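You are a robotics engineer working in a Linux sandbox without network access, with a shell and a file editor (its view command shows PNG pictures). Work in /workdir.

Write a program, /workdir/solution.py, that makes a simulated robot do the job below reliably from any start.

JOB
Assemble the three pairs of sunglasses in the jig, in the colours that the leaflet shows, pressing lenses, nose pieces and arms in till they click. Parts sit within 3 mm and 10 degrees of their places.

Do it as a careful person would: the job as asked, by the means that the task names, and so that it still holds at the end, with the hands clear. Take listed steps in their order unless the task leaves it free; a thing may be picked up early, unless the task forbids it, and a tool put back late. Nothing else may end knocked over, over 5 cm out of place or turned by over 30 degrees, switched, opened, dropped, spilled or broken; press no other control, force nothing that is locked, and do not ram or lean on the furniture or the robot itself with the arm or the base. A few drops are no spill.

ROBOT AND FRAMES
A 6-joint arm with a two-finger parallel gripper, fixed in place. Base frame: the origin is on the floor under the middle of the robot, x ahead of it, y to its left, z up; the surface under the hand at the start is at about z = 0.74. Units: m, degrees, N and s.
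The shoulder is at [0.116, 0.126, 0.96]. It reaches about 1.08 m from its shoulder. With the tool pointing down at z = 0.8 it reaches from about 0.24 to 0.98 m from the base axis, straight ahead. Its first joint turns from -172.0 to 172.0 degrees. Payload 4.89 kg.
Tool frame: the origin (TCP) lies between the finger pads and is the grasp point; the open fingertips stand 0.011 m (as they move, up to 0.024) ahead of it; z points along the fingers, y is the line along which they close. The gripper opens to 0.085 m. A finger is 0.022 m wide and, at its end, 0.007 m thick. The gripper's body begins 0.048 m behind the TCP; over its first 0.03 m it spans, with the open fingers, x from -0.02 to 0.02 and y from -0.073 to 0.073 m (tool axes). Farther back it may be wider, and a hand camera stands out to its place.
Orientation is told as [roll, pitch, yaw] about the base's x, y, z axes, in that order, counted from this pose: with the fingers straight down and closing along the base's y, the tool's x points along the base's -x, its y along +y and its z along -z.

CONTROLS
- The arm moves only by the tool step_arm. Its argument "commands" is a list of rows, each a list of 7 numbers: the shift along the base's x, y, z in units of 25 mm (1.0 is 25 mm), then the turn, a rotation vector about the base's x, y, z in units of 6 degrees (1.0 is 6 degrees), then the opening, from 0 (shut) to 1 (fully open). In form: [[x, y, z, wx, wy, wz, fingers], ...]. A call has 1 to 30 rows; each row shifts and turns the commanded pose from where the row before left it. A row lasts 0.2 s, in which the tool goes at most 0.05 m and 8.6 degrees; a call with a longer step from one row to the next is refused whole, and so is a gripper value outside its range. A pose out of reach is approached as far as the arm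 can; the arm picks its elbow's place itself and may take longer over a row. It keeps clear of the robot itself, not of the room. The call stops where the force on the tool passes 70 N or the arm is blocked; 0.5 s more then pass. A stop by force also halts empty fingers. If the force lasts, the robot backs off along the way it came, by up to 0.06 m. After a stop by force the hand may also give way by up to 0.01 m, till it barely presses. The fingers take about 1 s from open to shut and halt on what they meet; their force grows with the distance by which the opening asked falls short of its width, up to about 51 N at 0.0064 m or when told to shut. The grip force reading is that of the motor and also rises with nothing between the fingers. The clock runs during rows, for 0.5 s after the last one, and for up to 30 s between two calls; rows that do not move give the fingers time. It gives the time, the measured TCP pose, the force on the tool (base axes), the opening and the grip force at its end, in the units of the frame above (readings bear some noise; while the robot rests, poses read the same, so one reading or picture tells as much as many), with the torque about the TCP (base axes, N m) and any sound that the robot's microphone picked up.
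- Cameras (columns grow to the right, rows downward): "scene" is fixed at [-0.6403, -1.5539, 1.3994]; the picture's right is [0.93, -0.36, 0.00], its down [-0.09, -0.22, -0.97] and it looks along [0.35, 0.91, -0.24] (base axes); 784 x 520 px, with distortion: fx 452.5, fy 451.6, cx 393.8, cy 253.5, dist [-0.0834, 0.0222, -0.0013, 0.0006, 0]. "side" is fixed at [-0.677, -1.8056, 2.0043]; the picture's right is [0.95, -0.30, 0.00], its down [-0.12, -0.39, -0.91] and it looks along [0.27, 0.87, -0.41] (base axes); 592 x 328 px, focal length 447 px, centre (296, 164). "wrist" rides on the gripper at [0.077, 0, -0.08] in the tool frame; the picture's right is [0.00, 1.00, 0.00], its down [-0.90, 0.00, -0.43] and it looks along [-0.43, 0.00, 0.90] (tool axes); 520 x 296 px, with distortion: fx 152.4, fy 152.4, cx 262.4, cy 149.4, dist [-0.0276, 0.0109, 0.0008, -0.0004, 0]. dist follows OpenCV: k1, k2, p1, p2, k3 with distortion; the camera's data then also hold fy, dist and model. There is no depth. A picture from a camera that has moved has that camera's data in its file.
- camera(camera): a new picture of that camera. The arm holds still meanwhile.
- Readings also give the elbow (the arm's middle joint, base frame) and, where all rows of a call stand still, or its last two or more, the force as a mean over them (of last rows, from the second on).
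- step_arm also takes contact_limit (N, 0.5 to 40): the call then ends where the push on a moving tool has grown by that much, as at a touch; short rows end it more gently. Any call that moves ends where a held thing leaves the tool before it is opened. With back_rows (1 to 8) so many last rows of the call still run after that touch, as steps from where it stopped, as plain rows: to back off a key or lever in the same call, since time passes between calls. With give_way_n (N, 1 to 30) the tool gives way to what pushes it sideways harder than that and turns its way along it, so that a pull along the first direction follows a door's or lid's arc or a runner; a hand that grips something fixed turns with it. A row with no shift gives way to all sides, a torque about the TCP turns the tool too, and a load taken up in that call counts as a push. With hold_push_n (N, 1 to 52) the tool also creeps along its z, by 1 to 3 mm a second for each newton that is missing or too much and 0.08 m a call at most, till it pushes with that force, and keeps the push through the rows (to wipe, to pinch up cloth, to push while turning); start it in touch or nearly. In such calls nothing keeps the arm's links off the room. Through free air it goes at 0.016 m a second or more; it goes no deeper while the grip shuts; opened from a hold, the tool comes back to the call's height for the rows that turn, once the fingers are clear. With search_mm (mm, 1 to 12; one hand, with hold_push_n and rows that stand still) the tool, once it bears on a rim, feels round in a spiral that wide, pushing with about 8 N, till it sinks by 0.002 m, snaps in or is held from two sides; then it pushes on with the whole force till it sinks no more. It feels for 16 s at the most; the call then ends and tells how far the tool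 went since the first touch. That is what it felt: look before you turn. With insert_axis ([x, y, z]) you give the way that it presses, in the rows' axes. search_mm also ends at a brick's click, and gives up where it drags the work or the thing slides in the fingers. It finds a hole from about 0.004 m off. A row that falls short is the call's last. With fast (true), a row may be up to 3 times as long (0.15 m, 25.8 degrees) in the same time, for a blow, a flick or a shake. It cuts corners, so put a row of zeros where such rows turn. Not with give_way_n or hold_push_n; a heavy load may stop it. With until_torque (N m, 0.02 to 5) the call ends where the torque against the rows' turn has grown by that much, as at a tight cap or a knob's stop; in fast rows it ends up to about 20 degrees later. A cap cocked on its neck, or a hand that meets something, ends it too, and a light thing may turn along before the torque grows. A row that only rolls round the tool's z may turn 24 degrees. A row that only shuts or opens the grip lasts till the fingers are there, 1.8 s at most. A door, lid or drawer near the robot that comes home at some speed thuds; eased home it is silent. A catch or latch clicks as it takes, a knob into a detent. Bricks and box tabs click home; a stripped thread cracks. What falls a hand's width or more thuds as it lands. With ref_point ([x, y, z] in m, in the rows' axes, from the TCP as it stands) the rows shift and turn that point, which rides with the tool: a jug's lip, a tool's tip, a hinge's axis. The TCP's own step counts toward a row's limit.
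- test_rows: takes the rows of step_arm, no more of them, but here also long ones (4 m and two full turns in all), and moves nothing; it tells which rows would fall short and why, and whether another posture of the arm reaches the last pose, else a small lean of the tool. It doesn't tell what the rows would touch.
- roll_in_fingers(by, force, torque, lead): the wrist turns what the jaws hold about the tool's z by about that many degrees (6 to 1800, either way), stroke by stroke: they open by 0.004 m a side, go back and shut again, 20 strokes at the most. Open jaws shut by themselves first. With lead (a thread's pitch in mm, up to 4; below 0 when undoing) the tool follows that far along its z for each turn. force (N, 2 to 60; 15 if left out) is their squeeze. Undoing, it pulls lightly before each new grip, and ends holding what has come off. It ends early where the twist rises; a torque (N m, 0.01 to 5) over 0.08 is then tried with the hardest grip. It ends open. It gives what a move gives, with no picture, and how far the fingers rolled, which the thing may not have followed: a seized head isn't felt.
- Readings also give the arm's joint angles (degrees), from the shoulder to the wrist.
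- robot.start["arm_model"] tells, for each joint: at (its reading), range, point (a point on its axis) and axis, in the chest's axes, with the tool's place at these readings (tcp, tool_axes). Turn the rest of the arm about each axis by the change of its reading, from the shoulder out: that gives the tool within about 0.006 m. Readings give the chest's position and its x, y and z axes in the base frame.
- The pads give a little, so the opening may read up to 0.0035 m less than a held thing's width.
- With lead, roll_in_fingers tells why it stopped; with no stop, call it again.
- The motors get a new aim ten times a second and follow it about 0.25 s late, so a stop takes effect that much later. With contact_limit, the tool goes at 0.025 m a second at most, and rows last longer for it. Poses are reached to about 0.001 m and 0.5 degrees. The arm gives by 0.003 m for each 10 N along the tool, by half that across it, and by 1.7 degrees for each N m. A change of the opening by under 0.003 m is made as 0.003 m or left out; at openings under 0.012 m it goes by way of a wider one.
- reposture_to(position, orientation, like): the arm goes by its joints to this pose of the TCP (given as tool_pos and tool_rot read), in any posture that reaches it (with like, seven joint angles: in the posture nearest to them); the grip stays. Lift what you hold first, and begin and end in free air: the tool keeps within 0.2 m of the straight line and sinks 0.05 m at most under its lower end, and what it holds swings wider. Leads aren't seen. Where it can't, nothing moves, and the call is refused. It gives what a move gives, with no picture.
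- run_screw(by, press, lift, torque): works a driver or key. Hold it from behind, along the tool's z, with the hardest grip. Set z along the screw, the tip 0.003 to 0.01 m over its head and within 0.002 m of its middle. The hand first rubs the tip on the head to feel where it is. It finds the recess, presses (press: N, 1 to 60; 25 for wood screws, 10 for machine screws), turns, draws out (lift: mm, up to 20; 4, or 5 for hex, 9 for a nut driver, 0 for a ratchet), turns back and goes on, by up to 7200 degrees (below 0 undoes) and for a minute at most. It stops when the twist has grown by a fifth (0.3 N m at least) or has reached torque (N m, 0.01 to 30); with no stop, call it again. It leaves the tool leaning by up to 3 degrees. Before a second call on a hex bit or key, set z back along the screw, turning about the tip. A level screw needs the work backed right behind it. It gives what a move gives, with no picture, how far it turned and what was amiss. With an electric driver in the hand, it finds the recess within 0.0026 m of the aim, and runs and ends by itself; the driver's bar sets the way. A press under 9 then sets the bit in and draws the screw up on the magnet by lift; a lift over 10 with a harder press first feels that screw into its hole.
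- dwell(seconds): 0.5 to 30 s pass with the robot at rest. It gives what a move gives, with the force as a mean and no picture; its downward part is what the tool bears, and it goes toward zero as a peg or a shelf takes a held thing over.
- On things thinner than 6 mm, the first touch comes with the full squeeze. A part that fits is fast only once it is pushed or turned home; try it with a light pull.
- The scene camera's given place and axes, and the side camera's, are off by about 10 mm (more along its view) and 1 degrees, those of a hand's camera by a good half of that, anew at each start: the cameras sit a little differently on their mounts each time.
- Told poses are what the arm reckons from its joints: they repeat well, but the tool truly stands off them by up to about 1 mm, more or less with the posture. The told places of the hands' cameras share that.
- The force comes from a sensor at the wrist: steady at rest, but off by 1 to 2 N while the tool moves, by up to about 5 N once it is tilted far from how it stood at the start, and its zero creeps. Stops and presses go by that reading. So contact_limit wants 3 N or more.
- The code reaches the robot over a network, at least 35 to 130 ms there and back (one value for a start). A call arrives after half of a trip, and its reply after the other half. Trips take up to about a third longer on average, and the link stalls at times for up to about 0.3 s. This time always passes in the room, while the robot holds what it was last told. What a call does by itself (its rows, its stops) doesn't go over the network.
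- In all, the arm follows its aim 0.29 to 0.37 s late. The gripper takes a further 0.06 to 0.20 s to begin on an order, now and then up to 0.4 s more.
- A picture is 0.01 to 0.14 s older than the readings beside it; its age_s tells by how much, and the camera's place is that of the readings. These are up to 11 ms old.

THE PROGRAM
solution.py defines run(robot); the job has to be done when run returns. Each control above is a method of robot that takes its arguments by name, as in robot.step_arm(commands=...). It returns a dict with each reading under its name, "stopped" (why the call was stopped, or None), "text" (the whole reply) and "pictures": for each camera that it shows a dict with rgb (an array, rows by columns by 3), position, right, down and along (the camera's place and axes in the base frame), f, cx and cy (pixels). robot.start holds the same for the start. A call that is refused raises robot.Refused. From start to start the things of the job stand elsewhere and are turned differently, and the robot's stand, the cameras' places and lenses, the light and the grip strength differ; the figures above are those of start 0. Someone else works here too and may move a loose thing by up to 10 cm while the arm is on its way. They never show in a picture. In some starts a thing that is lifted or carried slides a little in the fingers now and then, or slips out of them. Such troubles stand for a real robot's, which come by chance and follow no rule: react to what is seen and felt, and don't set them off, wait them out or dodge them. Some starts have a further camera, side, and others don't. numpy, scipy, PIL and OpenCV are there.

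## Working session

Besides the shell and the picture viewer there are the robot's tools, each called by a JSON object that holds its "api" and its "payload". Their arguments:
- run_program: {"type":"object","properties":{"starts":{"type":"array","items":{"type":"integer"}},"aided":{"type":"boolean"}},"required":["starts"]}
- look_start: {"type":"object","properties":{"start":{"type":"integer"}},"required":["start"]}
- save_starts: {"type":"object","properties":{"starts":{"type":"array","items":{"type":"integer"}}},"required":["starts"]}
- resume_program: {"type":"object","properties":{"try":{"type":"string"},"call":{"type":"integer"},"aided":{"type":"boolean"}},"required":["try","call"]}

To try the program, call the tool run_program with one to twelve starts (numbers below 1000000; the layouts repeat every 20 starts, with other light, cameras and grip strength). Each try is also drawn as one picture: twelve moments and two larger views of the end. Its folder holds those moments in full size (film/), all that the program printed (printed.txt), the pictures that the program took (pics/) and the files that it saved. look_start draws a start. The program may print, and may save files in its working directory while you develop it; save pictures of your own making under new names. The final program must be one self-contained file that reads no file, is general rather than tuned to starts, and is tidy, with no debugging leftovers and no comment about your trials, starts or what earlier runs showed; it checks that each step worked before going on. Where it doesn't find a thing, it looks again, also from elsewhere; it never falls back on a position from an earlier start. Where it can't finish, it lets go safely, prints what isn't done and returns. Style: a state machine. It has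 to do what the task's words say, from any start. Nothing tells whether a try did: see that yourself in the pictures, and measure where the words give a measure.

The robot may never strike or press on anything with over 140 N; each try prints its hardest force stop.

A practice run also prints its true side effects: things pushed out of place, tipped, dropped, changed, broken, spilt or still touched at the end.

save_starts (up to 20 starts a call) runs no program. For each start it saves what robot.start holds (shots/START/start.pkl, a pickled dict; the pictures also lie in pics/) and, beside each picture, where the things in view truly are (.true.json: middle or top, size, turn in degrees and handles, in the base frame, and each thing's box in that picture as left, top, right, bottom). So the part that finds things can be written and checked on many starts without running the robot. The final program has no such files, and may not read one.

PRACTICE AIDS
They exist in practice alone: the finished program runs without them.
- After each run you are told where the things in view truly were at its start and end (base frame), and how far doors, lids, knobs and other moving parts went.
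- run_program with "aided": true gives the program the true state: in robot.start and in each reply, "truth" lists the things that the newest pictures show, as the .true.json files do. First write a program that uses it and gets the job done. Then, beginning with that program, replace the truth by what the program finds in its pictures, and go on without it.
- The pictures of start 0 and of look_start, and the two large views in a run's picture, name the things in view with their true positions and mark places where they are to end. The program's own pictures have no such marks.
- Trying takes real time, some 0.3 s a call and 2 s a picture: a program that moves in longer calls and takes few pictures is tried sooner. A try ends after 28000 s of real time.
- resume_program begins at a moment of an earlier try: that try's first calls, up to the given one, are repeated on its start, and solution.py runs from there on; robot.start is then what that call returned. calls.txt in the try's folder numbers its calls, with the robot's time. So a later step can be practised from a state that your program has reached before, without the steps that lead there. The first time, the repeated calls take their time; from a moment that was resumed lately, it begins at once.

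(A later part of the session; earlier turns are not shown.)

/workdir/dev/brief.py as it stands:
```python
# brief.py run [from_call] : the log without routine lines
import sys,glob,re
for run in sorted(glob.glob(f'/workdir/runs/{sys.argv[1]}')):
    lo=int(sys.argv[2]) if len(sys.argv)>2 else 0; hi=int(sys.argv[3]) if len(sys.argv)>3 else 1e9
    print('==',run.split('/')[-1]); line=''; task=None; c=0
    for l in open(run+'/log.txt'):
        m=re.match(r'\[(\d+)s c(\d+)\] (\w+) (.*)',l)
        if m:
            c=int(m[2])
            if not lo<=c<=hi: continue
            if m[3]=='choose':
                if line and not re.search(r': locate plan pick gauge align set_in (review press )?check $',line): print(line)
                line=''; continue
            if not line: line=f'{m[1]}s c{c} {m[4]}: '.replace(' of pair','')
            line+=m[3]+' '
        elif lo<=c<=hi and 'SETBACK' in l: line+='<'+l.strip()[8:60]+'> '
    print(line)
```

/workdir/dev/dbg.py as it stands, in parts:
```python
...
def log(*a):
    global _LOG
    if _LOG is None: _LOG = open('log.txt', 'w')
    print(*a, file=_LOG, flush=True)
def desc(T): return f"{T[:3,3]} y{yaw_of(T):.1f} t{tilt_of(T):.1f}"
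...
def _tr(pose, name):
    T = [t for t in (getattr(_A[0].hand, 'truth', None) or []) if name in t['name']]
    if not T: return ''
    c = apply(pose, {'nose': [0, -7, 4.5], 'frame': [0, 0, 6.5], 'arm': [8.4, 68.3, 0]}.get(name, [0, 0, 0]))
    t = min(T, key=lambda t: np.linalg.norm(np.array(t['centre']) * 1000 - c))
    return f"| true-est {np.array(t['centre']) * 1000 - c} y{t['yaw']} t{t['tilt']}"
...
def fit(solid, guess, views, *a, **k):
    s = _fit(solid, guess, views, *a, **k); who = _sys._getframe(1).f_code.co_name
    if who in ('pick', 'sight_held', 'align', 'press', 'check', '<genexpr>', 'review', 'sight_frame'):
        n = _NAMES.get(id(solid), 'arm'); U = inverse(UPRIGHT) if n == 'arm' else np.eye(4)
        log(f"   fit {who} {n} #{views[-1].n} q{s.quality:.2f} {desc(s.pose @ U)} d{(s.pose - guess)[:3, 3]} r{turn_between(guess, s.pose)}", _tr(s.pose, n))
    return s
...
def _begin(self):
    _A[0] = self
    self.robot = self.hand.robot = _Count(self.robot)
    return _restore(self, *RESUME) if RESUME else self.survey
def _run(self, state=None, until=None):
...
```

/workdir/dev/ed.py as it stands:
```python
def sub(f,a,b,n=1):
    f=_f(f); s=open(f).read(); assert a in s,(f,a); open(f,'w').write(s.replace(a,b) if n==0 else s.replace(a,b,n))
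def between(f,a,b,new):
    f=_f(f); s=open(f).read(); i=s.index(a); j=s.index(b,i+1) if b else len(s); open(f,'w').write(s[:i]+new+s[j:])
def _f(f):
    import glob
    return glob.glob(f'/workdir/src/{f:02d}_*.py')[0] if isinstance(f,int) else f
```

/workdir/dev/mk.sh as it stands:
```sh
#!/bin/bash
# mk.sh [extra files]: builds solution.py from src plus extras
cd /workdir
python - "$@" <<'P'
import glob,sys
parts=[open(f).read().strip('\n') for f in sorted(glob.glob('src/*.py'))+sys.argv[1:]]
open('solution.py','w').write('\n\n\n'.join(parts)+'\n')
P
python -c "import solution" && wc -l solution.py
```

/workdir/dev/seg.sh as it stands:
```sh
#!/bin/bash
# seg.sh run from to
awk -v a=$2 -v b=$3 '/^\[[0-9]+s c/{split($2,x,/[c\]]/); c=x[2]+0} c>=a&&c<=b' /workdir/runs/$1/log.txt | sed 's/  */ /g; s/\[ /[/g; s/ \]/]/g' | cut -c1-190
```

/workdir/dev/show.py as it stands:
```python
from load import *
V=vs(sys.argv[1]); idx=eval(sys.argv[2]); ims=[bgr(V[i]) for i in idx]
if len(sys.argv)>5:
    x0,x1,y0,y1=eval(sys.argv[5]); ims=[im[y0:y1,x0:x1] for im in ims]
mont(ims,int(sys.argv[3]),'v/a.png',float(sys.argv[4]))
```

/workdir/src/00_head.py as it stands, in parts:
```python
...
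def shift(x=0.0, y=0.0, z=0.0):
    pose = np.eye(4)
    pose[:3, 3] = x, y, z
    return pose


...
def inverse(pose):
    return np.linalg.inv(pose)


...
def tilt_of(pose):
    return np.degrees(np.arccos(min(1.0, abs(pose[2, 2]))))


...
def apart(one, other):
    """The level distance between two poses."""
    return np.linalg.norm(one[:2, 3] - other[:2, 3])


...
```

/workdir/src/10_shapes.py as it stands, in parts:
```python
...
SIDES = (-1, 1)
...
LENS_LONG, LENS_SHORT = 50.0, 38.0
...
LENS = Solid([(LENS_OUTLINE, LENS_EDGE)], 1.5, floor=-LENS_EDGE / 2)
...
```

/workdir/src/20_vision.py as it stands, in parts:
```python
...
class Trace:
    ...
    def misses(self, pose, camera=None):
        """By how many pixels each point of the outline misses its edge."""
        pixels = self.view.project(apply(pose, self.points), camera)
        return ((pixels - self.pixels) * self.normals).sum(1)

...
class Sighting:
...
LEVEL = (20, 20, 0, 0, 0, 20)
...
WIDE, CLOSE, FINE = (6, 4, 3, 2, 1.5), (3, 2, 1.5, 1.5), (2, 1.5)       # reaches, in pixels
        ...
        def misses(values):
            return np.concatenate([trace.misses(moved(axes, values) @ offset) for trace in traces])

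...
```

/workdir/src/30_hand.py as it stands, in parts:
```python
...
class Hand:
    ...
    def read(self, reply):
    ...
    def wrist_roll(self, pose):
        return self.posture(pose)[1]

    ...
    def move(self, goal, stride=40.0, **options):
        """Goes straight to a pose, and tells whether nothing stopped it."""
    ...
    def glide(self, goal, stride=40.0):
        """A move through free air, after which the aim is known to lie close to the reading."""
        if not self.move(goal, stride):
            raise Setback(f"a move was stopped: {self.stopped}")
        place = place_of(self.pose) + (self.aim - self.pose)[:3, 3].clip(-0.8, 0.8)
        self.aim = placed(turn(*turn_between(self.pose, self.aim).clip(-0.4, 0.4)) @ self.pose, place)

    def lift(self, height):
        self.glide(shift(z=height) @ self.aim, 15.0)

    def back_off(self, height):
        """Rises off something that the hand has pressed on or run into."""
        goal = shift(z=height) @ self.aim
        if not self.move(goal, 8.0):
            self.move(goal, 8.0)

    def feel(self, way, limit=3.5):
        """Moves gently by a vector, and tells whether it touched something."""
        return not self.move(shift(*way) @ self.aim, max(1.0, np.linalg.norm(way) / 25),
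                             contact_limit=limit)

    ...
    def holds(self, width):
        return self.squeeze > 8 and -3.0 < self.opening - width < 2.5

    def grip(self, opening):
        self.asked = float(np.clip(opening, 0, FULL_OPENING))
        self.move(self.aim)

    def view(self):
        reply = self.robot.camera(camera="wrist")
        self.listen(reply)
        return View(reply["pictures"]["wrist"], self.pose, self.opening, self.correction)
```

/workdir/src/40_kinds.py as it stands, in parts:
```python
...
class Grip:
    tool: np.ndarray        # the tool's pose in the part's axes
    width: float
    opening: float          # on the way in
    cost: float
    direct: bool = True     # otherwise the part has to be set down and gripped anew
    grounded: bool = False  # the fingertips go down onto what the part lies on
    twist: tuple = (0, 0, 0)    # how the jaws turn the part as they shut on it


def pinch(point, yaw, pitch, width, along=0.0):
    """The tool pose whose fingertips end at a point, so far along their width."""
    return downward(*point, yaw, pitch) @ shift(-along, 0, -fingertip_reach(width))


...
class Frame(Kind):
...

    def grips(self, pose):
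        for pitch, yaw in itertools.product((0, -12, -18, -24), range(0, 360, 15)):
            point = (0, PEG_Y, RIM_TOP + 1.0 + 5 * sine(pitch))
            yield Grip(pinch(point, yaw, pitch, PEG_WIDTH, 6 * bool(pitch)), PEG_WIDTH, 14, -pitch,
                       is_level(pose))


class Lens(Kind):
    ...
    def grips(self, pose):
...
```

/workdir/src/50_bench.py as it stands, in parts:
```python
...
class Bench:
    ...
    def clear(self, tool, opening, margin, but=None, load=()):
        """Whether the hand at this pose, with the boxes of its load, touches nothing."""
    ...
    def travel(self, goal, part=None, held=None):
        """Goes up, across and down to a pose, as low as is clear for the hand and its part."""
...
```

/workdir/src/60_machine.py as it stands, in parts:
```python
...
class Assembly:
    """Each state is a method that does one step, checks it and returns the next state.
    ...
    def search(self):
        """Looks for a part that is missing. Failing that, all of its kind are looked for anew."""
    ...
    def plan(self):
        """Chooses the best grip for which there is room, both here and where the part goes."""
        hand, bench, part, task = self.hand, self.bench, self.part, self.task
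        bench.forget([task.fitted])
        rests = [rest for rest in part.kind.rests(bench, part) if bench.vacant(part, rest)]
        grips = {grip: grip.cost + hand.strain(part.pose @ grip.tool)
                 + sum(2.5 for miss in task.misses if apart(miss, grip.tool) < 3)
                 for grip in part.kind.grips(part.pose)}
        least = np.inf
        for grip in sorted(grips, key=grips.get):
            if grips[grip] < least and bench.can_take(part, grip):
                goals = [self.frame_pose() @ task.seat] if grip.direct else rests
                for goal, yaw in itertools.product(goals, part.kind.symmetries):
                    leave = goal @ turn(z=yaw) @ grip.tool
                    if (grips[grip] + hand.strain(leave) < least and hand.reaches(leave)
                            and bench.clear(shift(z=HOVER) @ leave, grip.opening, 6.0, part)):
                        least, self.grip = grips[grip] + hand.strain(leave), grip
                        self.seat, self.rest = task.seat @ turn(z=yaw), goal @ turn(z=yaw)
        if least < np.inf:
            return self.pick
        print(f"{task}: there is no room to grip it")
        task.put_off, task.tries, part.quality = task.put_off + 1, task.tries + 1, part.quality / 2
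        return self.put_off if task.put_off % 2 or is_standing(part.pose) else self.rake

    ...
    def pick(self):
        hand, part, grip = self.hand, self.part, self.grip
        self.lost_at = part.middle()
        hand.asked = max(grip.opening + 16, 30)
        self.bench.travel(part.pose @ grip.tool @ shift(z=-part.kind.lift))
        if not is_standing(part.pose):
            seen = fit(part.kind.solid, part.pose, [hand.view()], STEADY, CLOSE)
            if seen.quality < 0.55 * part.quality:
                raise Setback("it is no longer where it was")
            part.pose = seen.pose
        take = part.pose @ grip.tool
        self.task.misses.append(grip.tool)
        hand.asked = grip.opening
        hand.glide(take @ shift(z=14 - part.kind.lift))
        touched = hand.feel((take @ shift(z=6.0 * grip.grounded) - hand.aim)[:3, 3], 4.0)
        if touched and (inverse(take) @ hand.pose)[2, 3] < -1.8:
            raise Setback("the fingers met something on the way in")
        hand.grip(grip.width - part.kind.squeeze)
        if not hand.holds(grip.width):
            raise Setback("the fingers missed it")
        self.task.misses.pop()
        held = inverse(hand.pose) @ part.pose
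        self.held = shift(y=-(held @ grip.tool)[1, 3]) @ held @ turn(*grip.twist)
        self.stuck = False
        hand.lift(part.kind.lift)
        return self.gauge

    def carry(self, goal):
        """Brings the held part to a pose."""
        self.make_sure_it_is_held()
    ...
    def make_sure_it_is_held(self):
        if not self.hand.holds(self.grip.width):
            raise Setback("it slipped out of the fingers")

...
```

```bash
cd /workdir && cat > dev/slips.py <<'E'
import glob,re,sys,collections
picks=collections.Counter()
for run in sorted(glob.glob('/workdir/runs/'+sys.argv[1])):
    try: L=open(run+'/log.txt').read().split('\n')
    except: continue
    st=None;out=[];n=0;tp=0
    for i,l in enumerate(L):
        m=re.match(r'\[(\d+)s ?(c\d+)?\] (\w+) (.*)',l)
        if m:
            st=m
            k=next((k for k in ('frame','lens','nose','arm') if k in m[4]),None)
            if m[3]=='gauge': picks[k]+=1;n+=1;tp=int(m[1])
        if '!!' in l and 'left the tool' in l or 'slipped out' in l:
            z=re.search(r'\[ *(\S+) +(\S+) +(\S+) *\]',l)
            out.append(f"{k}/{st[3]}/{st[2]}/{z and z[3]}")
    if n>3: print(run.split('/')[-1],n,*out[:7])
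print(picks)
E
python dev/slips.py '0[123]*'; python - <<'E'
import json
d=json.load(open('/workdir/shots/0/pics/000_scene.true.json')) if 0 else None
import glob
f=glob.glob('/workdir/shots/0/**/*.true.json',recursive=True)[0]
d=json.load(open(f)); T=d if isinstance(d,list) else d.get('things',d)
print([t for t in T if 'lens' in str(t.get('name'))][:2])
E
```

```text
014_start9 16
015_start2 18 arm/gauge/None/913.3
015_start9 17
[{'name': 'green lens', 'centre': [0.647, -0.308, 0.749], 'size': [0.05, 0.038, 0.003], 'yaw': -90.0, 'tilt': 0, 'foot_top_z': [0.748, 0.751], 'box': [148, 172, 169, 185]}, {'name': 'green lens', 'centre': [0.702, -0.392, 0.763], 'size': [0.05, 0.038, 0.003], 'yaw': -93.0, 'tilt': 0, 'foot_top_z': [0.762, 0.765], 'box': [120, 193, 141, 204]}]Traceback (most recent call last):
  File "/workdir/dev/slips.py", line 15, in <module>
    out.append(f"{k}/{st[3]}/{st[2]}/{z and z[3]}")
                      ~~^^^
TypeError: 'NoneType' object is not subscriptable
```

```bash
cd /workdir && sed -i "s/        if '!!' in l and/        if st and '!!' in l and/" dev/slips.py && python dev/slips.py '0[123]*'
```

```text
014_start9 16
015_start2 18 arm/gauge/None/913.3
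015_start9 17
021_start0 17
021_start1 7 frame/align/c814/798.
021_start2 19 arm/gauge/c1084/913.
021_start9 21
027_start0 12
028_start0 17
029_start1 17 frame/align/c554/798.2 nose/align/c998/None
029_start3 16
029_start4 19
029_start5 24 arm/gauge/c824/912.9 arm/gauge/c863/912.7
029_start6 14
029_start7 14
030_start10 19 arm/pick/c680/913.4
030_start11 21
030_start12 30 arm/gauge/c642/911.4 arm/gauge/c806/913. arm/pick/c850/771.7 arm/pick/c867/772. arm/pick/c901/771.8 arm/gauge/c1019/913.4 arm/gauge/c1078/912.5
030_start13 24 lens/press/c295/779. nose/align/c811/None arm/gauge/c1485/913.8 arm/pick/c1546/768.2
030_start8 22
030_start9 32
033_start14 10 lens/set_aside/c338/None
033_start15 24 lens/pick/c488/788.4 lens/pick/c521/788.1 lens/pick/c554/788.9 lens/pick/c587/788.6 lens/pick/c620/788.5 lens/pick/c653/787.9 lens/pick/c686/788.8
033_start16 30 arm/set_aside/c1360/None arm/pick/c1443/913.9 arm/gauge/c1491/912.7
033_start17 41 frame/align/c210/798. lens/set_aside/c1559/810.2 lens/pick/c1791/809.7
Counter({'lens': 172, 'arm': 156, 'frame': 92, 'nose': 85})
```

```bash
cd /workdir && cat dev/x5.py; python dev/show.py 033_start15 "[111,126,135,120]" 2 4 "(200,325,130,230)"
```

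```text
RESUME = ('030_start11', 615)
def _run5(A):
    _run(A, until=['check']); A.hand.view('end')
Assembly.run = _run5
_r0 = _restore
def _restore(A, *a):
    _r0(A, *a); return A.check() 
```

View /workdir/v/a.png

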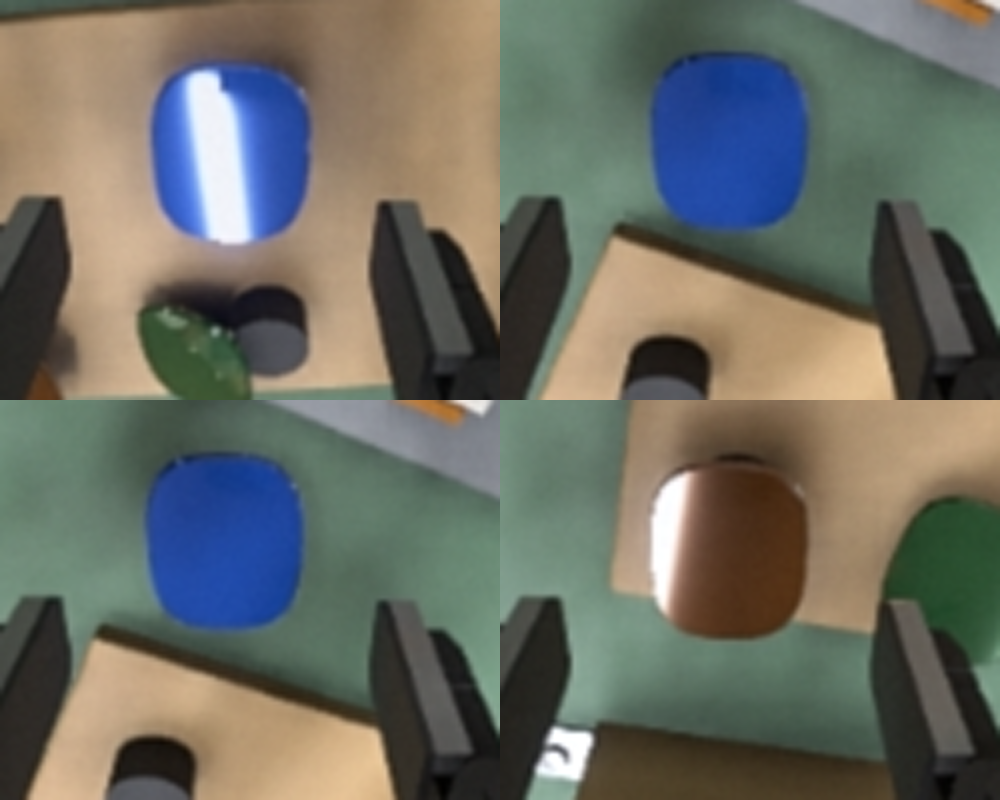

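```bash
cd /workdir && cat > dev/x6.py <<'E'
RESUME = ('033_start15', 488)
def _run6(A):
    _begin(A); h, b = A.hand, A.bench
    part = A.part
    for name, yaw, width, push, squeeze, pitch, along in (('long', 90, 50, 0, 4, 0, 0), ('push', 180, 38, 4, 4, 0, 0), ('hard', 180, 38, 2, 20, 0, 0), ('pitch', 180, 38, 0, 4, 12, -10),
                                            ('longpush', 90, 50, 4, 4, 0, 0), ('soft', 180, 38, 1, 1.5, 0, 0)):
        tool = min((pinch((0, 0, -0.5), y, pitch, width, along) for y in (yaw, yaw + 180)), key=lambda t: abs(h.wrist_roll(part.pose @ t)))
        h.asked = width + 20
        b.travel(part.pose @ tool @ shift(z=-28))
        s = fit(LENS, part.pose, [h.view()], LEVEL, WIDE); part.pose = s.pose
        log(name, 'seen', s.quality, desc(s.pose), _tr(s.pose, 'lens'), 'clear', b.clear(part.pose @ tool @ shift(z=-3), width + 7, 0.3, part))
        if not b.clear(part.pose @ tool @ shift(z=-3), width + 7, 0.3, part): continue
        h.asked = width + 7
        h.glide(shift(z=12) @ part.pose @ tool)
        h.feel([0, 0, -20], 4.0)
        if push: h.move(shift(z=-push) @ h.aim)
        h.grip(width - squeeze); log('  gripped', h.opening, h.squeeze, h.force)
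        held = inverse(h.pose) @ part.pose
        ok = True
        for k in (2, 2, 2, 2, 2, 4, 14):
            ok = h.move(shift(z=k) @ h.aim); log('   up', desc(h.pose), h.opening, h.squeeze, h.force)
            if not ok: break
        h.view()
        log(name, 'HOLDS' if ok and h.holds(width) else 'lost')
        if ok and h.holds(width):
            h.feel([0, 0, -40], 3.0); h.grip(width + 7); h.lift(28)
        else:
            h.grip(width + 7); h.back_off(20)
Assembly.run = _run6
E
dev/mk.sh dev/dbg.py dev/x6.py
```

```text
1975 solution.py
```

{"api": "resume_program", "payload": {"try": "033_start15", "call": 488, "aided": true}}

```text
start 15: the program ran to its end; ended at 789 s after 62 calls; force stops 0; side effects: none; picture: runs/034_start15/film.png
truly, at the start (base frame, m): black frame middle [0.596, 0.123, 0.747], turned 178.0 degrees; red frame middle [0.642, 0.502, 0.747], turned -135.0 degrees; white frame middle [0.794, 0.223, 0.747], turned -109.0 degrees; green lens middle [0.515, -0.223, 0.763], turned -90.0 degrees; green lens middle [0.576, -0.297, 0.757], turned -90.0 degrees; brown lens middle [0.515, -0.297, 0.763], turned -80.0 degrees; brown lens middle [0.685, -0.223, 0.763], turned -90.0 degrees; blue lens middle [0.596, -0.219, 0.763], turned -96.0 degrees; blue lens middle [0.685, -0.288, 0.763], turned -90.0 degrees; nose piece middle [0.549, 0.271, 0.745], turned -28.0 degrees; nose piece middle [0.62, 0.32, 0.745], turned 114.0 degrees; nose piece middle [0.414, 0.173, 0.745], turned -158.0 degrees; black arm middle [0.66, -0.411, 0.814], turned 0.0 degrees; black arm middle [0.54, -0.411, 0.814], turned 0.0 degrees; red arm middle [0.5, -0.411, 0.814], turned 0.0 degrees; red arm middle [0.62,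 -0.411, 0.814], turned 0.0 degrees
truly, at the end (base frame, m):
```

```bash
cd /workdir && sed 's/  */ /g' runs/034_start15/log.txt | cut -c1-150
```

```text
long seen 0.9041395378630945 [ 503.1 -151.4 740.8] y113.0 t0.0 clear False
push seen 0.9109639157535236 [ 502.8 -152. 740.8] y114.0 t0.0 clear True
 feel True [ 502.1 -152.2 761.2] y-65.9 t0.1 [-0.3 -0.1 0. ] miss [ -16.7 -165.9 -16.3]
 grip 34.0 -> 37.6 18.4N [ 502.5 -152. 762.1] y-65.9 t0.0 [-2.5 2.4 15.5]
 gripped 37.6 18.4 [-2.5 2.4 15.5]
 up [ 502.5 -152. 762.1] y-65.9 t0.0 37.6 18.1 [-1.8 0.6 8.7]
 up [ 502.6 -152.1 762.5] y-65.9 t0.1 37.6 17.5 [-1.2 0.1 4. ]
 up [ 502.6 -152.6 764.3] y-65.9 t0.2 36.4 16.8 [-1.2 0.1 3.5]
 !! stopped in row 1: the held thing left the tool; the commanded pose is now the measured one [ 502.4 -152.3 765.5] y-65.9 t0.1 [-0.2 -0.4 1.3] 34.3
 up [ 502.4 -152.3 765.5] y-65.9 t0.1 34.3 1.0 [-0.2 -0.4 1.3]
push lost
hard seen 0.9098821910477937 [ 501.6 -152.7 740.8] y114.1 t0.0 clear True
 feel True [ 501.9 -152.9 761.3] y-65.9 t0.1 [-0.3 -0.2 1. ] miss [ -16.9 -166.6 -16.2]
 grip 18.0 -> 37.6 37.7N [ 502.1 -153. 762.7] y-65.8 t0.3 [-2.6 0.8 9.5]
 gripped 37.6 37.7 [-2.6 0.8 9.5]
 up [ 501.8 -153.3 764.7] y-65.9 t0.2 35.5 37.5 [-2.5 -1.1 8.5]
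 up [ 502.3 -153.6 766.5] y-65.9 t0.1 17.5 2.1 [-1.5 -2.2 7.7]
 up [ 501.8 -152.9 766.4] y-65.8 t0.2 17.5 0.6 [ 0.3 -0.9 2.7]
 !! stopped in row 1: the held thing left the tool; the commanded pose is now the measured one [ 501.4 -152.9 767.5] y-65.8 t0.1 [-0.1 -0.5 -0.1] 17.3
 up [ 501.4 -152.9 767.5] y-65.8 t0.1 17.3 0.1 [-0.1 -0.5 -0.1]
hard lost
pitch seen 0.9632921379566489 [ 507.4 -149.6 740.8] y115.0 t0.0 clear True
 feel True [ 505.9 -144.5 763.1] y-65.0 t11.9 [-0.7 0.1 0.7] miss [ -15. -153.8 -13.9]
 grip 34.0 -> 37.9 18.9N [ 505.8 -144.9 764.1] y-65.0 t11.8 [-1.6 0.7 3.8]
 gripped 37.900000000000006 18.9 [-1.6 0.7 3.8]
 up [ 506. -144.7 765. ] y-65.0 t11.8 37.900000000000006 18.7 [-0.9 0. 0.3]
 up [ 505.8 -144.7 766.9] y-65.0 t11.8 37.900000000000006 18.1 [-0.6 0. 0.3]
 up [ 505.9 -144.5 768.9] y-65.0 t11.8 37.900000000000006 18.0 [-0.8 0. 0.1]
 up [ 506. -144.6 771. ] y-65.0 t11.8 37.900000000000006 18.5 [-0.8 -0.2 0.1]
 up [ 506.2 -144.7 773.1] y-65.0 t11.8 37.900000000000006 18.0 [-0.7 -0.2 0.1]
 up [ 505.7 -144.7 777.3] y-65.0 t11.8 37.900000000000006 18.4 [-0.7 -0.1 0.1]
 up [ 505.7 -144.4 791.1] y-65.0 t11.8 37.900000000000006 17.7 [-0.6 0.1 0.2]
pitch HOLDS
 feel True [ 505.6 -144.4 764.3] y-65.0 t11.8 [-0.4 -0.1 0.6] miss [ -15.3 -153.7 -12.7]
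longpush seen 0.9335881439126403 [ 507.6 -149.2 740.8] y115.1 t0.0 | true-est [ 0.4 -0.8 0.2] y-65.0 t180 clear False
soft seen 0.9187333718890568 [ 507.7 -149.4 740.8] y115.4 t0.0 | true-est [ 0.3 -0.6 0.2] y-65.0 t180 clear True
 feel True [ 507.8 -149.5 761.3] y-64.8 t0.1 [-0.3 -0.2 0.7] miss [ -11. -163.3 -16.2]
 !! stopped in row 1: the held thing left the tool; the commanded pose is now the measured one [ 508. -149.5 763.4] y-64.8 t0.0 [-2. -0.3 6.2] 37.1999
 grip 36.5 -> 37.2 25.5N [ 508. -149.5 763.4] y-64.8 t0.0 [-2. -0.3 6.2]
 gripped 37.199999999999996 25.5 [-2. -0.3 6.2]
 !! stopped in row 1: the held thing left the tool; the commanded pose is now the measured one [ 507.9 -149.4 764. ] y-64.8 t0.1 [-0.2 -0.4 0.2] 36.7
 up [ 507.9 -149.4 764. ] y-64.8 t0.1 36.7 0.1 [-0.2 -0.4 0.2]
soft lost
```

```bash
cd /workdir && cat > dev/t.py <<'E'
from ed import *
sub(40,'''    twist: tuple = (0, 0, 0)    # how the jaws turn the part as they shut on it
''','''    twist: tuple = (0, 0, 0)    # how the jaws turn the part as they shut on it

    def resembles(self, tool):
        return apart(self.tool, tool) < 5 and abs(np.diag(inverse(self.tool) @ tool)).min() > 0.99
''')
sub(40,'''    def grips(self, pose):
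        for yaw, askew, pitch''','''    def grips(self, pose):
        """One that lies flat has so low an edge that it may take the fingertips' corners to hold it."""
        for yaw, side in itertools.product((0, 180, 90, -90), SIDES * (tilt_of(pose) < 5)):
            width = LENS_LONG if yaw % 180 else LENS_SHORT
            yield Grip(pinch((0, 0, -0.5), yaw, 12 * side, width, -10 * side), width, width + 7,
                       14 + (width - LENS_SHORT) / 2, False, True)
        for yaw, askew, pitch''')
sub(40,'SIDES * (tilt_of(pose) < 5)','SIDES if tilt_of(pose) < 5 else ()')
sub(60,'sum(2.5 for miss in task.misses if apart(miss, grip.tool) < 3)','4 * sum(map(grip.resembles, task.misses))')
sub(60,'''        self.task.misses.pop()
        held =''','''        held =''')
sub(60,'''        hand.lift(part.kind.lift)
        return self.gauge
''','''        hand.lift(part.kind.lift)
        self.make_sure_it_is_held()
        self.task.misses.pop()
        return self.gauge
''')
E
PYTHONPATH=$PYTHONPATH:dev python dev/t.py
cat > dev/x5.py <<'E'
RESUME = ('033_start15', 488)
def _run5(A):
    _begin(A); _run(A, A.plan, until=['check']); A.hand.view('end')
Assembly.run = _run5
MAXFAIL = 6
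E
dev/mk.sh dev/dbg.py dev/x5.py
```

```text
1960 solution.py
```

{"api": "resume_program", "payload": {"try": "033_start15", "call": 488, "aided": true}}

```text
start 15: the program ran to its end; ended at 913 s after 149 calls; force stops 0; side effects: none; picture: runs/035_start15/film.png
truly, at the start (base frame, m): black frame middle [0.596, 0.123, 0.747], turned 178.0 degrees; red frame middle [0.642, 0.502, 0.747], turned -135.0 degrees; white frame middle [0.794, 0.223, 0.747], turned -109.0 degrees; green lens middle [0.515, -0.223, 0.763], turned -90.0 degrees; green lens middle [0.576, -0.297, 0.757], turned -90.0 degrees; brown lens middle [0.515, -0.297, 0.763], turned -80.0 degrees; brown lens middle [0.685, -0.223, 0.763], turned -90.0 degrees; blue lens middle [0.596, -0.219, 0.763], turned -96.0 degrees; blue lens middle [0.685, -0.288, 0.763], turned -90.0 degrees; nose piece middle [0.549, 0.271, 0.745], turned -28.0 degrees; nose piece middle [0.62, 0.32, 0.745], turned 114.0 degrees; nose piece middle [0.414, 0.173, 0.745], turned -158.0 degrees; black arm middle [0.66, -0.411, 0.814], turned 0.0 degrees; black arm middle [0.54, -0.411, 0.814], turned 0.0 degrees; red arm middle [0.5, -0.411, 0.814], turned 0.0 degrees; red arm middle [0.62, -0.411, 0.814], turned 0.0 degrees
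truly, at the end (base frame, m): black frame middle [0.689, -0.02, 0.757], turned -90.0 degrees; red frame middle [0.605, -0.021, 0.757], turned -90.0 degrees; white frame middle [0.519, -0.02, 0.757], turned -90.0 degrees; green lens middle [0.689, 0.014, 0.754], turned -90.0 degrees; green lens middle [0.576, -0.297, 0.757], turned -90.0 degrees; brown lens middle [0.605, 0.013, 0.754], turned -87.0 degrees; brown lens middle [0.685, -0.223, 0.763], turned -90.0 degrees; blue lens middle [0.519, -0.054, 0.754], turned -90.0 degrees; blue lens middle [0.519, 0.014, 0.754], turned -89.0 degrees; black arm middle [0.66, -0.411, 0.814], turned 0.0 degrees; black arm middle [0.54, -0.411, 0.814], turned 0.0 degrees; red arm middle [0.5, -0.411, 0.814], turned 0.0 degrees; red arm middle [0.62, -0.411, 0.814], turned 0.0 degrees; white arm middle [0.58, -0.411, 0.814], turned 0.0 degrees; white arm middle [0.7, -0.411, 0.814], turned 0.0 degrees; sunglasses leaflet middle [0.826, -0.148, 0.873], turned -93.0 degrees
717s pick blue lens of pair 1: a move was stopped: stopped in row 2: the held thing left the tool; th
760s pick blue lens of pair 1: a move was stopped: stopped in row 2: the held thing left the tool; th
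804s pick blue lens of pair 1: a move was stopped: stopped in row 2: the held thing left the tool; th
```

```bash
cd /workdir && sed 's/  */ /g' runs/035_start15/log.txt | cut -c1-170 | head -90
```

```text
[704s c488] plan blue lens of pair 1
 grip [ 0. -0. 22.1] y180.0 t0.0 38.0 45.0 12.0 True True take [ 502.7 -151.4 762.9] y-66.6 t0.0
[704s c488] pick blue lens of pair 1
 fit pick lens #0 q0.93 [ 502.7 -151.9 740.8] y113.6 t0.0 d[ 0. -0.4 0. ] r[0. 0. 0.2] 
 feel True [ 502.3 -152.3 761.3] y-66.0 t0.2 [-0.2 0.1 0.8] miss [-16.7 -98. -16.2]
 grip 34.0 -> 37.6 17.9N [ 502.8 -152.3 763. ] y-66.0 t0.0 [-1.4 0.2 4.7]
 !! stopped in row 2: the held thing left the tool; the commanded pose is now the measured one [ 502.1 -152.8 788.1] y-66.0 t0.1 [-0.5 -0.2 0. ] 32.4
 SETBACK a move was stopped: stopped in row 2: the held thing left the tool; the commanded pose is now the measured one
[717s c495] recover blue lens of pair 1
[719s c497] choose blue lens of pair 1
[719s c497] search blue lens of pair 1
 look #2 lens [ 502.1 -152.8 739.5] 130 
 blue [1.6 4.6 9.7] q0.97 [ 504.9 -150.7 740.8] y112.7 t0.0 | true-est [ 1.1 -0.3 0.2] y-68.0 t180
 look #5 lens [ 504.9 -150.7 740.8] 24 
 blue [1.8 3.4 6.8] q0.87 [ 505.1 -150.6 740.8] y112.6 t0.0 | true-est [ 0.9 -0.4 0.2] y-68.0 t180
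[738s c512] choose blue lens of pair 1
[738s c512] locate blue lens of pair 1
 look #8 lens [ 505.1 -150.6 740.8] 24 
 blue [1.8 3.4 6.8] q0.86 [ 504.8 -150.6 740.8] y112.1 t0.0 | true-est [ 1.2 -0.4 0.2] y-68.0 t180
[748s c521] plan blue lens of pair 1
 grip [-7. 0. 22.1] y180.0 t0.0 38.0 45.0 14.4 True True take [ 507.5 -157.1 762.9] y-67.9 t0.0
[748s c521] pick blue lens of pair 1
 fit pick lens #9 q0.95 [ 504.9 -150.7 740.8] y112.8 t0.0 d[ 0.1 -0. 0. ] r[0. 0. 0.7] | true-est [ 1.1 -0.3 0.2] y-68.0 t180
 feel True [ 507.9 -157.4 761.1] y-67.2 t0.1 [-0.2 -0.5 0.8] miss [ -10.9 -103.1 -16.4]
 grip 34.0 -> 37.6 18.5N [ 507.7 -157.2 762.7] y-67.1 t0.2 [-1.2 -0.6 4.6]
 !! stopped in row 2: the held thing left the tool; the commanded pose is now the measured one [ 506.9 -156.9 788.5] y-67.2 t0.1 [-0.3 -0.4 -0.1] 31.9
 SETBACK a move was stopped: stopped in row 2: the held thing left the tool; the commanded pose is now the measured one
[760s c528] recover blue lens of pair 1
[763s c530] choose blue lens of pair 1
[763s c530] search blue lens of pair 1
 look #11 lens [ 506.9 -156.9 739.5] 130 
 blue [1.7 4.7 9.9] q0.97 [ 508.1 -149.1 740.8] y113.1 t0.0 
 look #14 lens [ 508.1 -149.1 740.8] 24 
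 blue [1.7 3.2 6.5] q0.88 [ 508.1 -149.1 740.8] y112.6 t0.0 
[782s c545] choose blue lens of pair 1
[782s c545] locate blue lens of pair 1
 look #17 lens [ 508.1 -149.1 740.8] 24 
 blue [1.7 3.2 6.5] q0.86 [ 508.2 -149. 740.8] y112.5 t0.0 
[793s c554] plan blue lens of pair 1
 grip [ 7. -0. 22.1] y180.0 t0.0 38.0 45.0 14.4 True True take [ 505.5 -142.6 762.9] y-67.5 t0.0
[793s c554] pick blue lens of pair 1
 fit pick lens #18 q0.94 [ 508.1 -149. 740.8] y112.6 t0.0 d[-0.1 -0. 0. ] r[0. 0. 0.] 
 feel True [ 504.9 -142.8 761.1] y-67.2 t0.2 [ 0. -0.4 0.8] miss [-13.9 -88.6 -16.4]
 grip 34.0 -> 37.6 18.2N [ 505.2 -142.7 762.8] y-67.2 t0.3 [-1.4 0.3 5.2]
 !! stopped in row 2: the held thing left the tool; the commanded pose is now the measured one [ 504.9 -142.8 789.2] y-67.2 t0.2 [-0.5 -0.2 -0.1] 35.2
 SETBACK a move was stopped: stopped in row 2: the held thing left the tool; the commanded pose is now the measured one
[804s c561] recover blue lens of pair 1
[807s c563] choose blue lens of pair 1
[807s c563] search blue lens of pair 1
 look #20 lens [ 504.9 -142.8 739.5] 130 
 blue [ 1.8 4.8 10. ] q0.97 [ 511.1 -148.1 740.8] y113.0 t0.0 | true-est [ 0.9 -0.9 0.2] y-67.0 t180
 look #23 lens [ 511.1 -148.1 740.8] 24 
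 blue [2. 3.8 7.4] q0.87 [ 511.3 -147.9 740.8] y112.4 t0.0 | true-est [ 0.7 -1.1 0.2] y-67.0 t180
[826s c578] choose blue lens of pair 1
[826s c578] locate blue lens of pair 1
 look #26 lens [ 511.3 -147.9 740.8] 24 
 blue [1.8 3.6 7.4] q0.93 [ 511.2 -147.8 740.8] y112.9 t0.0 | true-est [ 0.8 -1.2 0.2] y-67.0 t180
[840s c587] plan blue lens of pair 1
 grip [ 5.1 -0. 23.7] y180.0 t12.0 38.0 45.0 14.0 False True take [ 509.2 -143.2 764.5] y-67.1 t12.0
[840s c587] pick blue lens of pair 1
 fit pick lens #27 q0.95 [ 511. -148.2 740.8] y113.0 t0.0 d[-0.2 -0.3 0. ] r[0. 0. 0.1] | true-est [ 1. -0.8 0.2] y-67.0 t180
 feel True [ 508.2 -142.4 763. ] y-67.0 t11.9 [-0.8 -0.1 1.1] miss [-12.6 -83.6 -14. ]
 grip 34.0 -> 37.9 19.0N [ 508.3 -142.6 763.9] y-67.0 t11.8 [-1.1 0.5 3.8]
[853s c594] gauge blue lens of pair 1
[853s c594] set_aside blue lens of pair 1
 feel True [ 514.1 -281.6 786. ] y-89.7 t11.9 [-0.7 0. 0.7] miss [ -4.8 -233.4 9.3]
[863s c599] choose blue lens of pair 1
[863s c599] locate blue lens of pair 1
 look #30 lens [ 514.3 -288.1 762.8] 24 
 blue [1.8 3.6 7.4] q0.87 [ 513.7 -288.3 762.8] y90.2 t0.0 | true-est [ 0.3 -0.7 0.2] y-90.0 t180
[874s c608] plan blue lens of pair 1
 grip [ 0. -0. 18.6] y180.0 t0.0 38.0 45.0 0.0 True False take [ 513.7 -288.3 781.4] y-89.8 t0.0
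[874s c608] pick blue lens of pair 1
 fit pick lens #31 q0.92 [ 513.8 -288.3 762.8] y90.2 t0.0 d[0. 0. 0.] r[0. 0. 0.] | true-est [ 0.2 -0.7 0.2] y-90.0 t180
 feel False [ 513.6 -288.4 782. ] y-89.9 t0.2 [-0.4 -0.3 0.4] miss [ -5.3 -234.2 4.5]
 grip 34.0 -> 37.9 19.9N [ 513.5 -288.3 782.1] y-89.9 t0.4 [-0.4 -0.3 0.2]
[885s c615] gauge blue lens of pair 1
[885s c615] align blue lens of pair 1
 fit sight_held arm #32 q0.90 [519.5 -53.5 768.3] y-179.8 t90.0 d[-0. 0.9 -0. ] r[-0. -0. 0.] | true-est [ 48.8 -365.6 45.7] y0.0 t2
 fit sight_held arm #32 q0.91 [519.5 -53.5 768.3] y179.5 t90.0 d[-0. 0.9 -0. ] r[ 0.2 -0. -0.8] | true-est [ 48.7 -366.5 45.7] y0.0 t2
 fit align frame #32 q0.57 [519. -19.7 750. ] y-89.9 t0.0 d[0.2 0.6 0. ] r[0. 0. 0.1] | true-est [ 1. -0.3 0.5] y-90.0 t0
[888s c618] set_in blue lens of pair 1
 feel True [519.1 -54.3 777.4] y-89.9 t0.3 [-0.5 -0.4 0.8] miss [-0. 0.3 4.5]
[893s c622] review blue lens of pair 1
 lies #33 [ 0.1 -0.3] -0.8 
[895s c624] press blue lens of pair 1
 feel True [519.6 -53.8 779.9] y0.3 t0.1 [-0.2 -0.2 1.1] miss [ 0.5 -0.1 2.2]
 !! heard: snap [519.6 -53.7 778. ] y0.3 t0.3 [-2.6 -0.1 26.6] 22.3
 push (36, 5, (3, 6, 0, -3, -6, -10, 10)) None [518.7 -53.7 778.4] y0.3 t0.1 peak [-2.6 -0.1 26.6] miss [-0.4 -0. 0.7] 
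```

```bash
cd /workdir && sed -i 's|14 + (width - LENS_SHORT) / 2, False, True|12.5 + (width - LENS_SHORT) / 2, False, True|' src/40_kinds.py && python dev/brief.py 033_start17 | cut -c1-330 | head -70
```

```text
== 033_start17
0s c0 : survey calibrate take_stock read_leaflet 
195s c129 black frame 3: locate plan pick gauge align <DROPPED> recover 
223s c149 black frame 3: search 
282s c193 red frame 2: locate plan pick gauge align <a move was stopped: stopped in row 12: the held thin> recover 
314s c213 red frame 2: search 
334s c228 red frame 2: locate plan pick gauge set_aside 
411s c280 white frame 1: locate plan pick gauge align <DROPPED> recover 
443s c301 white frame 1: search 
854s c556 white frame 1: search 
1254s c791 white frame 1: search 
1668s c1042 green lens 3: locate plan pick gauge align <DROPPED> recover 
1700s c1062 green lens 3: search 
1729s c1086 green lens 3: locate plan pick gauge set_aside 
1826s c1152 brown lens 2: locate plan pick gauge align <DROPPED> recover 
1854s c1171 brown lens 2: search 
1994s c1278 green lens 3: locate plan pick gauge set_aside 
2026s c1299 green lens 3: locate plan pick gauge align set_in review nudge review nudge review nudge review press review nudge review press review nudge review press review nudge review press review nudge review press review nudge review press review nudge review press review nudge review nudge review press review nudge review p
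2357s c1491 green lens 3: locate plan pick gauge set_aside 
2390s c1513 green lens 3: locate plan pick gauge align set_in review <it doesn't lie in its seat> recover 
2429s c1543 green lens 3: locate plan pick gauge set_aside <a move was stopped: stopped in row 8: the held thing> recover 
2463s c1562 green lens 3: search 
2482s c1577 green lens 3: locate plan put_off 
2509s c1595 green lens 3: locate plan rake 
2536s c1610 green lens 3: locate plan put_off 
2566s c1630 green lens 3: locate plan rake 
2591s c1645 green lens 3: locate plan put_off 
2617s c1664 green lens 3: locate plan rake 
2651s c1679 green lens 3: locate plan pick gauge set_aside 
2688s c1701 green lens 3: locate plan pick gauge align set_in review <it doesn't lie in its seat> recover 
2724s c1731 green lens 3: locate plan pick gauge set_aside 
2764s c1752 green lens 3: locate plan pick gauge align set_in review <it doesn't lie in its seat> recover 
2801s c1782 green lens 3: locate plan pick <a move was stopped: stopped in row 2: the held thing> recover 
2826s c1800 nose piece 3: locate plan pick gauge align set_in <it doesn't go into its seat> recover gauge align set_in <it doesn't go into its seat> recover gauge align set_in <it doesn't go into its seat> recover gauge align set_in <it doesn't go into its seat> recover gauge align set_in <it doesn't go into its seat> recover ga
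4305s c3324 nose piece 3: locate <it is no longer where it was> recover 
4322s c3335 nose piece 3: locate plan pick gauge align set_in <it doesn't go into its seat> recover gauge align set_in <it doesn't go into its seat> recover put_back 
4852s c3761 black arm 3: inspect finish 
```

```bash
cd /workdir && dev/seg.sh 033_start17 129 302 | grep -v "feel\|push" | head -90
```

```text
[195s c129] choose 
[195s c129] locate black frame of pair 3
 look #49 frame [793.7 76.4 742.5] 24 
 black [1.2 1.1 1.] q0.89 [793.7 76.5 740.2] y-40.2 t0.0 | true-est [-0.7 0.5 0.3] y-40.0 t0
[205s c138] plan black frame of pair 3
 grip [-0. 10. 29.5] y45.0 t0.0 4.0 14 0 True False take [800.2 84.1 769.7] y4.8 t0.0
[205s c138] pick black frame of pair 3
 fit pick frame #50 q0.95 [793.6 76.5 740.2] y-40.3 t0.0 d[-0.2 -0. 0.] r[0. 0. -0.1] | true-est [-0.6 0.5 0.3] y-40.0 t0
 grip 0.0 -> 4.0 34.9N [800.2 84.5 769.9] y4.7 t0.1 [-1.1 -0.8 0.6]
[218s c145] gauge black frame of pair 3
 fit sight_held frame #51 q0.92 [793.9 77. 769.] y-40.0 t0.1 d[0.1 0.2 -0.] r[0.1 -0. 0.2] | true-est [0.1 0.1 -0.5] y-40.0 t0
[218s c146] align black frame of pair 3
 DROP 1 8 [800. 52.3 797.9] y-1.5 t0.0
 SETBACK DROPPED
[220s c147] recover black frame of pair 3
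[223s c149] choose black frame of pair 3
[223s c149] search black frame of pair 3
 look #53 frame [800.8 -43.1 740.2] 130 
 black [1.3 1.4 1.3] q0.93 [792.1 33.9 740.2] y-49.3 t0.0 | true-est [-0.1 0.1 0.3] y-49.0 t0
 look #56 frame [792.1 33.9 742.5] 24 
 black [1.1 1. 1.] q0.91 [792.2 33.9 740.2] y-49.4 t0.0 | true-est [-0.2 0.1 0.3] y-49.0 t0
[242s c164] choose black frame of pair 3
[242s c164] locate black frame of pair 3
 look #59 frame [792.2 33.9 742.5] 24 
 black [1.1 1. 1.] q0.93 [792.2 33.8 740.2] y-49.4 t0.0 | true-est [-0.2 0.2 0.3] y-49.0 t0
[256s c173] plan black frame of pair 3
 grip [-0. 10. 29.5] y60.0 t0.0 4.0 14 0 True False take [799.8 40.4 769.7] y10.6 t0.0
[256s c173] pick black frame of pair 3
 fit pick frame #60 q0.94 [792.3 33.7 740.2] y-49.4 t0.0 d[0. -0.2 0.] r[0. 0. -0.] | true-est [-0.3 0.3 0.3] y-49.0 t0
 grip 0.0 -> 4.0 34.9N [800.2 40.4 770.2] y10.8 t0.3 [0. -1.1 0.8]
[268s c180] gauge black frame of pair 3
 fit sight_held frame #61 q0.92 [792.4 33.9 768.6] y-49.4 t0.1 d[0.2 0.3 0.] r[0.1 -0. -0.] | true-est [-0.4 0.1 -0.1] y-49.0 t0
[268s c181] align black frame of pair 3
 fit sight_held frame #62 q0.90 [791. -169.8 764.3] y-89.6 t0.1 d[-0.1 0.3 -0.] r[-0. -0.1 0.1] | true-est [0. -0.2 0.2] y-90.0 t0
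 fit align loc #62 q0.90 [705.5 -170.2 740.2] y0.1 t0.0 d[0.3 -0.1 0.] r[0. 0. 0.] 
[271s c184] set_in black frame of pair 3
[281s c191] check black frame of pair 3
 fit check frame #63 q0.91 [790.7 -170.6 750.2] y-89.7 t0.0 d[0.2 -0.5 0.] r[0. 0. 0.2] | true-est [0.3 0.6 0.3] y-90.0 t0
[282s c193] choose black frame of pair 3
[282s c193] locate red frame of pair 2
 look #66 frame [612.3 279.9 742.5] 24 
 red [5. 1.2 1.2] q0.87 [612.3 279.9 740.2] y-31.3 t0.0 | true-est [-0.3 0.1 0.3] y-31.0 t0
[294s c202] plan red frame of pair 2
 grip [-0. 10. 29.5] y60.0 t0.0 4.0 14 0 True False take [617.5 288.4 769.7] y28.7 t0.0
[294s c202] pick red frame of pair 2
 fit pick frame #67 q0.88 [612.2 279.7 740.2] y-31.4 t0.0 d[-0.1 -0.2 0.] r[0. 0. -0.1] | true-est [-0.2 0.3 0.3] y-31.0 t0
 grip 0.0 -> 4.0 34.8N [617.4 289.4 770.4] y28.5 t0.3 [-1.1 -0.2 0.]
[308s c209] gauge red frame of pair 2
 fit sight_held frame #68 q0.87 [611.8 280.7 768.5] y-31.2 t0.2 d[-0.1 0.2 0.] r[0.2 0. 0.2] | true-est [0.2 0.3 -0.] y-31.0 t0
[308s c210] align red frame of pair 2
 !! stopped in row 12: the held thing left the tool; the commanded pose is now the measured on [715.5 -170.3 798.] y-29.9 t0.4 [-0.5 0.2 0.1] 0.0
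 SETBACK a move was stopped: stopped in row 12: the held thing left the tool; the commanded pose is now the measured one
[311s c211] recover red frame of pair 2
[314s c213] choose red frame of pair 2
[314s c213] search red frame of pair 2
 look #70 frame [715.5 -170.3 740.2] 130 
 red [7.5 1.8 2.1] q0.87 [705.5 -146.8 752.2] y-89.6 t2.0 | true-est [-0.4 -0. 0.3] y-90.0 t2
 look #73 frame [705.5 -146.9 754.5] 24 
 red [7.2 1.6 1.9] q0.79 [705.7 -147. 752.5] y-89.6 t2.5 | true-est [-0.5 0.3 -0.] y-90.0 t2
[334s c228] choose red frame of pair 2
[334s c228] locate red frame of pair 2
 look #76 frame [705.6 -147.1 754.8] 24 
 red [6.3 1.3 1.6] q0.88 [705.7 -147. 752.2] y-89.6 t2.0 | true-est [-0.5 0.2 0.3] y-90.0 t2
[349s c237] plan red frame of pair 2
 grip [-0. 10. 29.5] y75.0 t0.0 4.0 14 0 False False take [715.1 -147.8 781.9] y-14.6 t2.0
[349s c237] pick red frame of pair 2
 fit pick frame #77 q0.91 [705.5 -147.2 752.2] y-89.6 t2.0 d[-0.1 -0.2 0.] r[-0. 0. 0.] | true-est [-0.4 0.4 0.3] y-90.0 t2
 grip 0.0 -> 4.0 35.2N [714.8 -148.1 782.6] y-14.7 t1.7 [-0.6 -0.4 -0.1]
[361s c244] gauge red frame of pair 2
[361s c244] set_aside red frame of pair 2
[373s c249] choose red frame of pair 2
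[373s c249] locate red frame of pair 2
 look #80 frame [725.1 49.8 742.5] 24 
 red [5.9 1.6 1.7] q0.87 [725.7 48.7 740.2] y-89.6 t0.0 | true-est [-0.7 0.3 0.3] y-90.0 t0
[383s c258] plan red frame of pair 2
 grip [-0. 10. 29.5] y75.0 t0.0 4.0 14 0 True False take [735.7 48.8 769.7] y-14.6 t0.0
[383s c258] pick red frame of pair 2
 fit pick frame #81 q0.93 [725.6 48.5 740.2] y-89.7 t0.0 d[-0.1 -0.2 0.] r[0. 0. -0.1] | true-est [-0.6 0.5 0.3] y-90.0 t0
 grip 0.0 -> 4.0 35.3N [734.9 48.2 770.3] y-14.9 t0.2 [-0.1 -0.9 0.6]
[396s c265] gauge red frame of pair 2
 fit sight_held frame #82 q0.92 [725.6 48.3 768.5] y-89.8 t0.2 d[0. 0.2 -0.1] r[0.1 -0.1 -0.1] | true-est [-0.6 -0.3 -0.] y-90.0 t0
[396s c266] align red frame of pair 2
 fit sight_held frame #83 q0.88 [705.4 -170.2 764.9] y-89.7 t0.2 d[0.1 -0.1 0.] r[0. -0.1 0.1] | true-est [-0.4 0.2 -0.4] y-90.0 t0
 fit align loc #83 q0.88 [705.3 -170. 740.2] y0.1 t0.0 d[-0.2 0.2 0.] r[0. 0. 0.] 
[399s c269] set_in red frame of pair 2
[410s c278] check red frame of pair 2
 fit check frame #84 q0.95 [704.5 -170.2 750.2] y-89.9 t0.0 d[-0.8 -0.1 0.] r[0. 0. 0.] | true-est [-0.5 0.2 0.3] y-90.0 t0
[411s c280] choose red frame of pair 2
[411s c280] locate white frame of pair 1
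 look #87 frame [872.2 -184.3 742.5] 24 
```

```bash
cd /workdir && dev/seg.sh 033_start17 289 302 | grep -v "feel\|push" | head -30;  python dev/show.py 033_start17 "[90,91,92,93]" 2 2 "(130,390,60,230)"
```

```text
[421s c289] plan white frame of pair 1
 grip [-0. 10. 29.5] y-15.0 t0.0 4.0 14 0 True False take [862.4 -182. 769.7] y61.9 t0.0
[421s c289] pick white frame of pair 1
 fit pick frame #88 q0.87 [872.1 -183.8 740.2] y76.8 t0.0 d[-0. 0.5 0.] r[0. 0. -0.1] | true-est [-0.1 -0.2 0.3] y77.0 t0
 grip 0.0 -> 4.0 34.5N [863. -181.3 770.1] y61.9 t0.0 [-0.5 -0.9 0.4]
[436s c296] gauge white frame of pair 1
 fit sight_held frame #89 q0.95 [871.9 -184.2 768.2] y76.8 t0.1 d[0.1 -0.4 0.1] r[-0.1 -0.1 0.] | true-est [0.1 0.2 -0.7] y77.0 t0
[436s c297] align white frame of pair 1
 DROP 8 26 [791. -178.3 809.7] y10.5 t0.1
 SETBACK DROPPED
[440s c299] recover white frame of pair 1
[443s c301] choose white frame of pair 1
[443s c301] search white frame of pair 1
 look #91 frame [764.9 -177. 740.2] 130
 look #92 frame [725.2 -130. 740.2] 130
 look #93 frame [895.2 -129.7 740.2] 130
 look #94 frame [725.5 -310. 740.2] 130
 look #95 frame [895.5 -309.7 740.2] 130
 look #96 frame [555.2 -130.3 740.2] 130
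 look #97 frame [704.9 30. 740.2] 130
 look #98 frame [704.9 30. 740.2] 130
 look #99 frame [704.9 30. 740.2] 130
 look #100 frame [724.9 50. 740.2] 130
 look #101 frame [555.5 -310.3 740.2] 130
 look #102 frame [1015.2 -129.5 740.2] 130
 look #103 frame [894.9 50.3 740.2] 130
 look #104 frame [554.9 49.7 740.2] 130
 look #105 frame [725.9 -490. 740.2] 130
 look #106 frame [1014.9 50.5 740.2] 130
 look #107 frame [895.9 -489.7 740.2] 130
```

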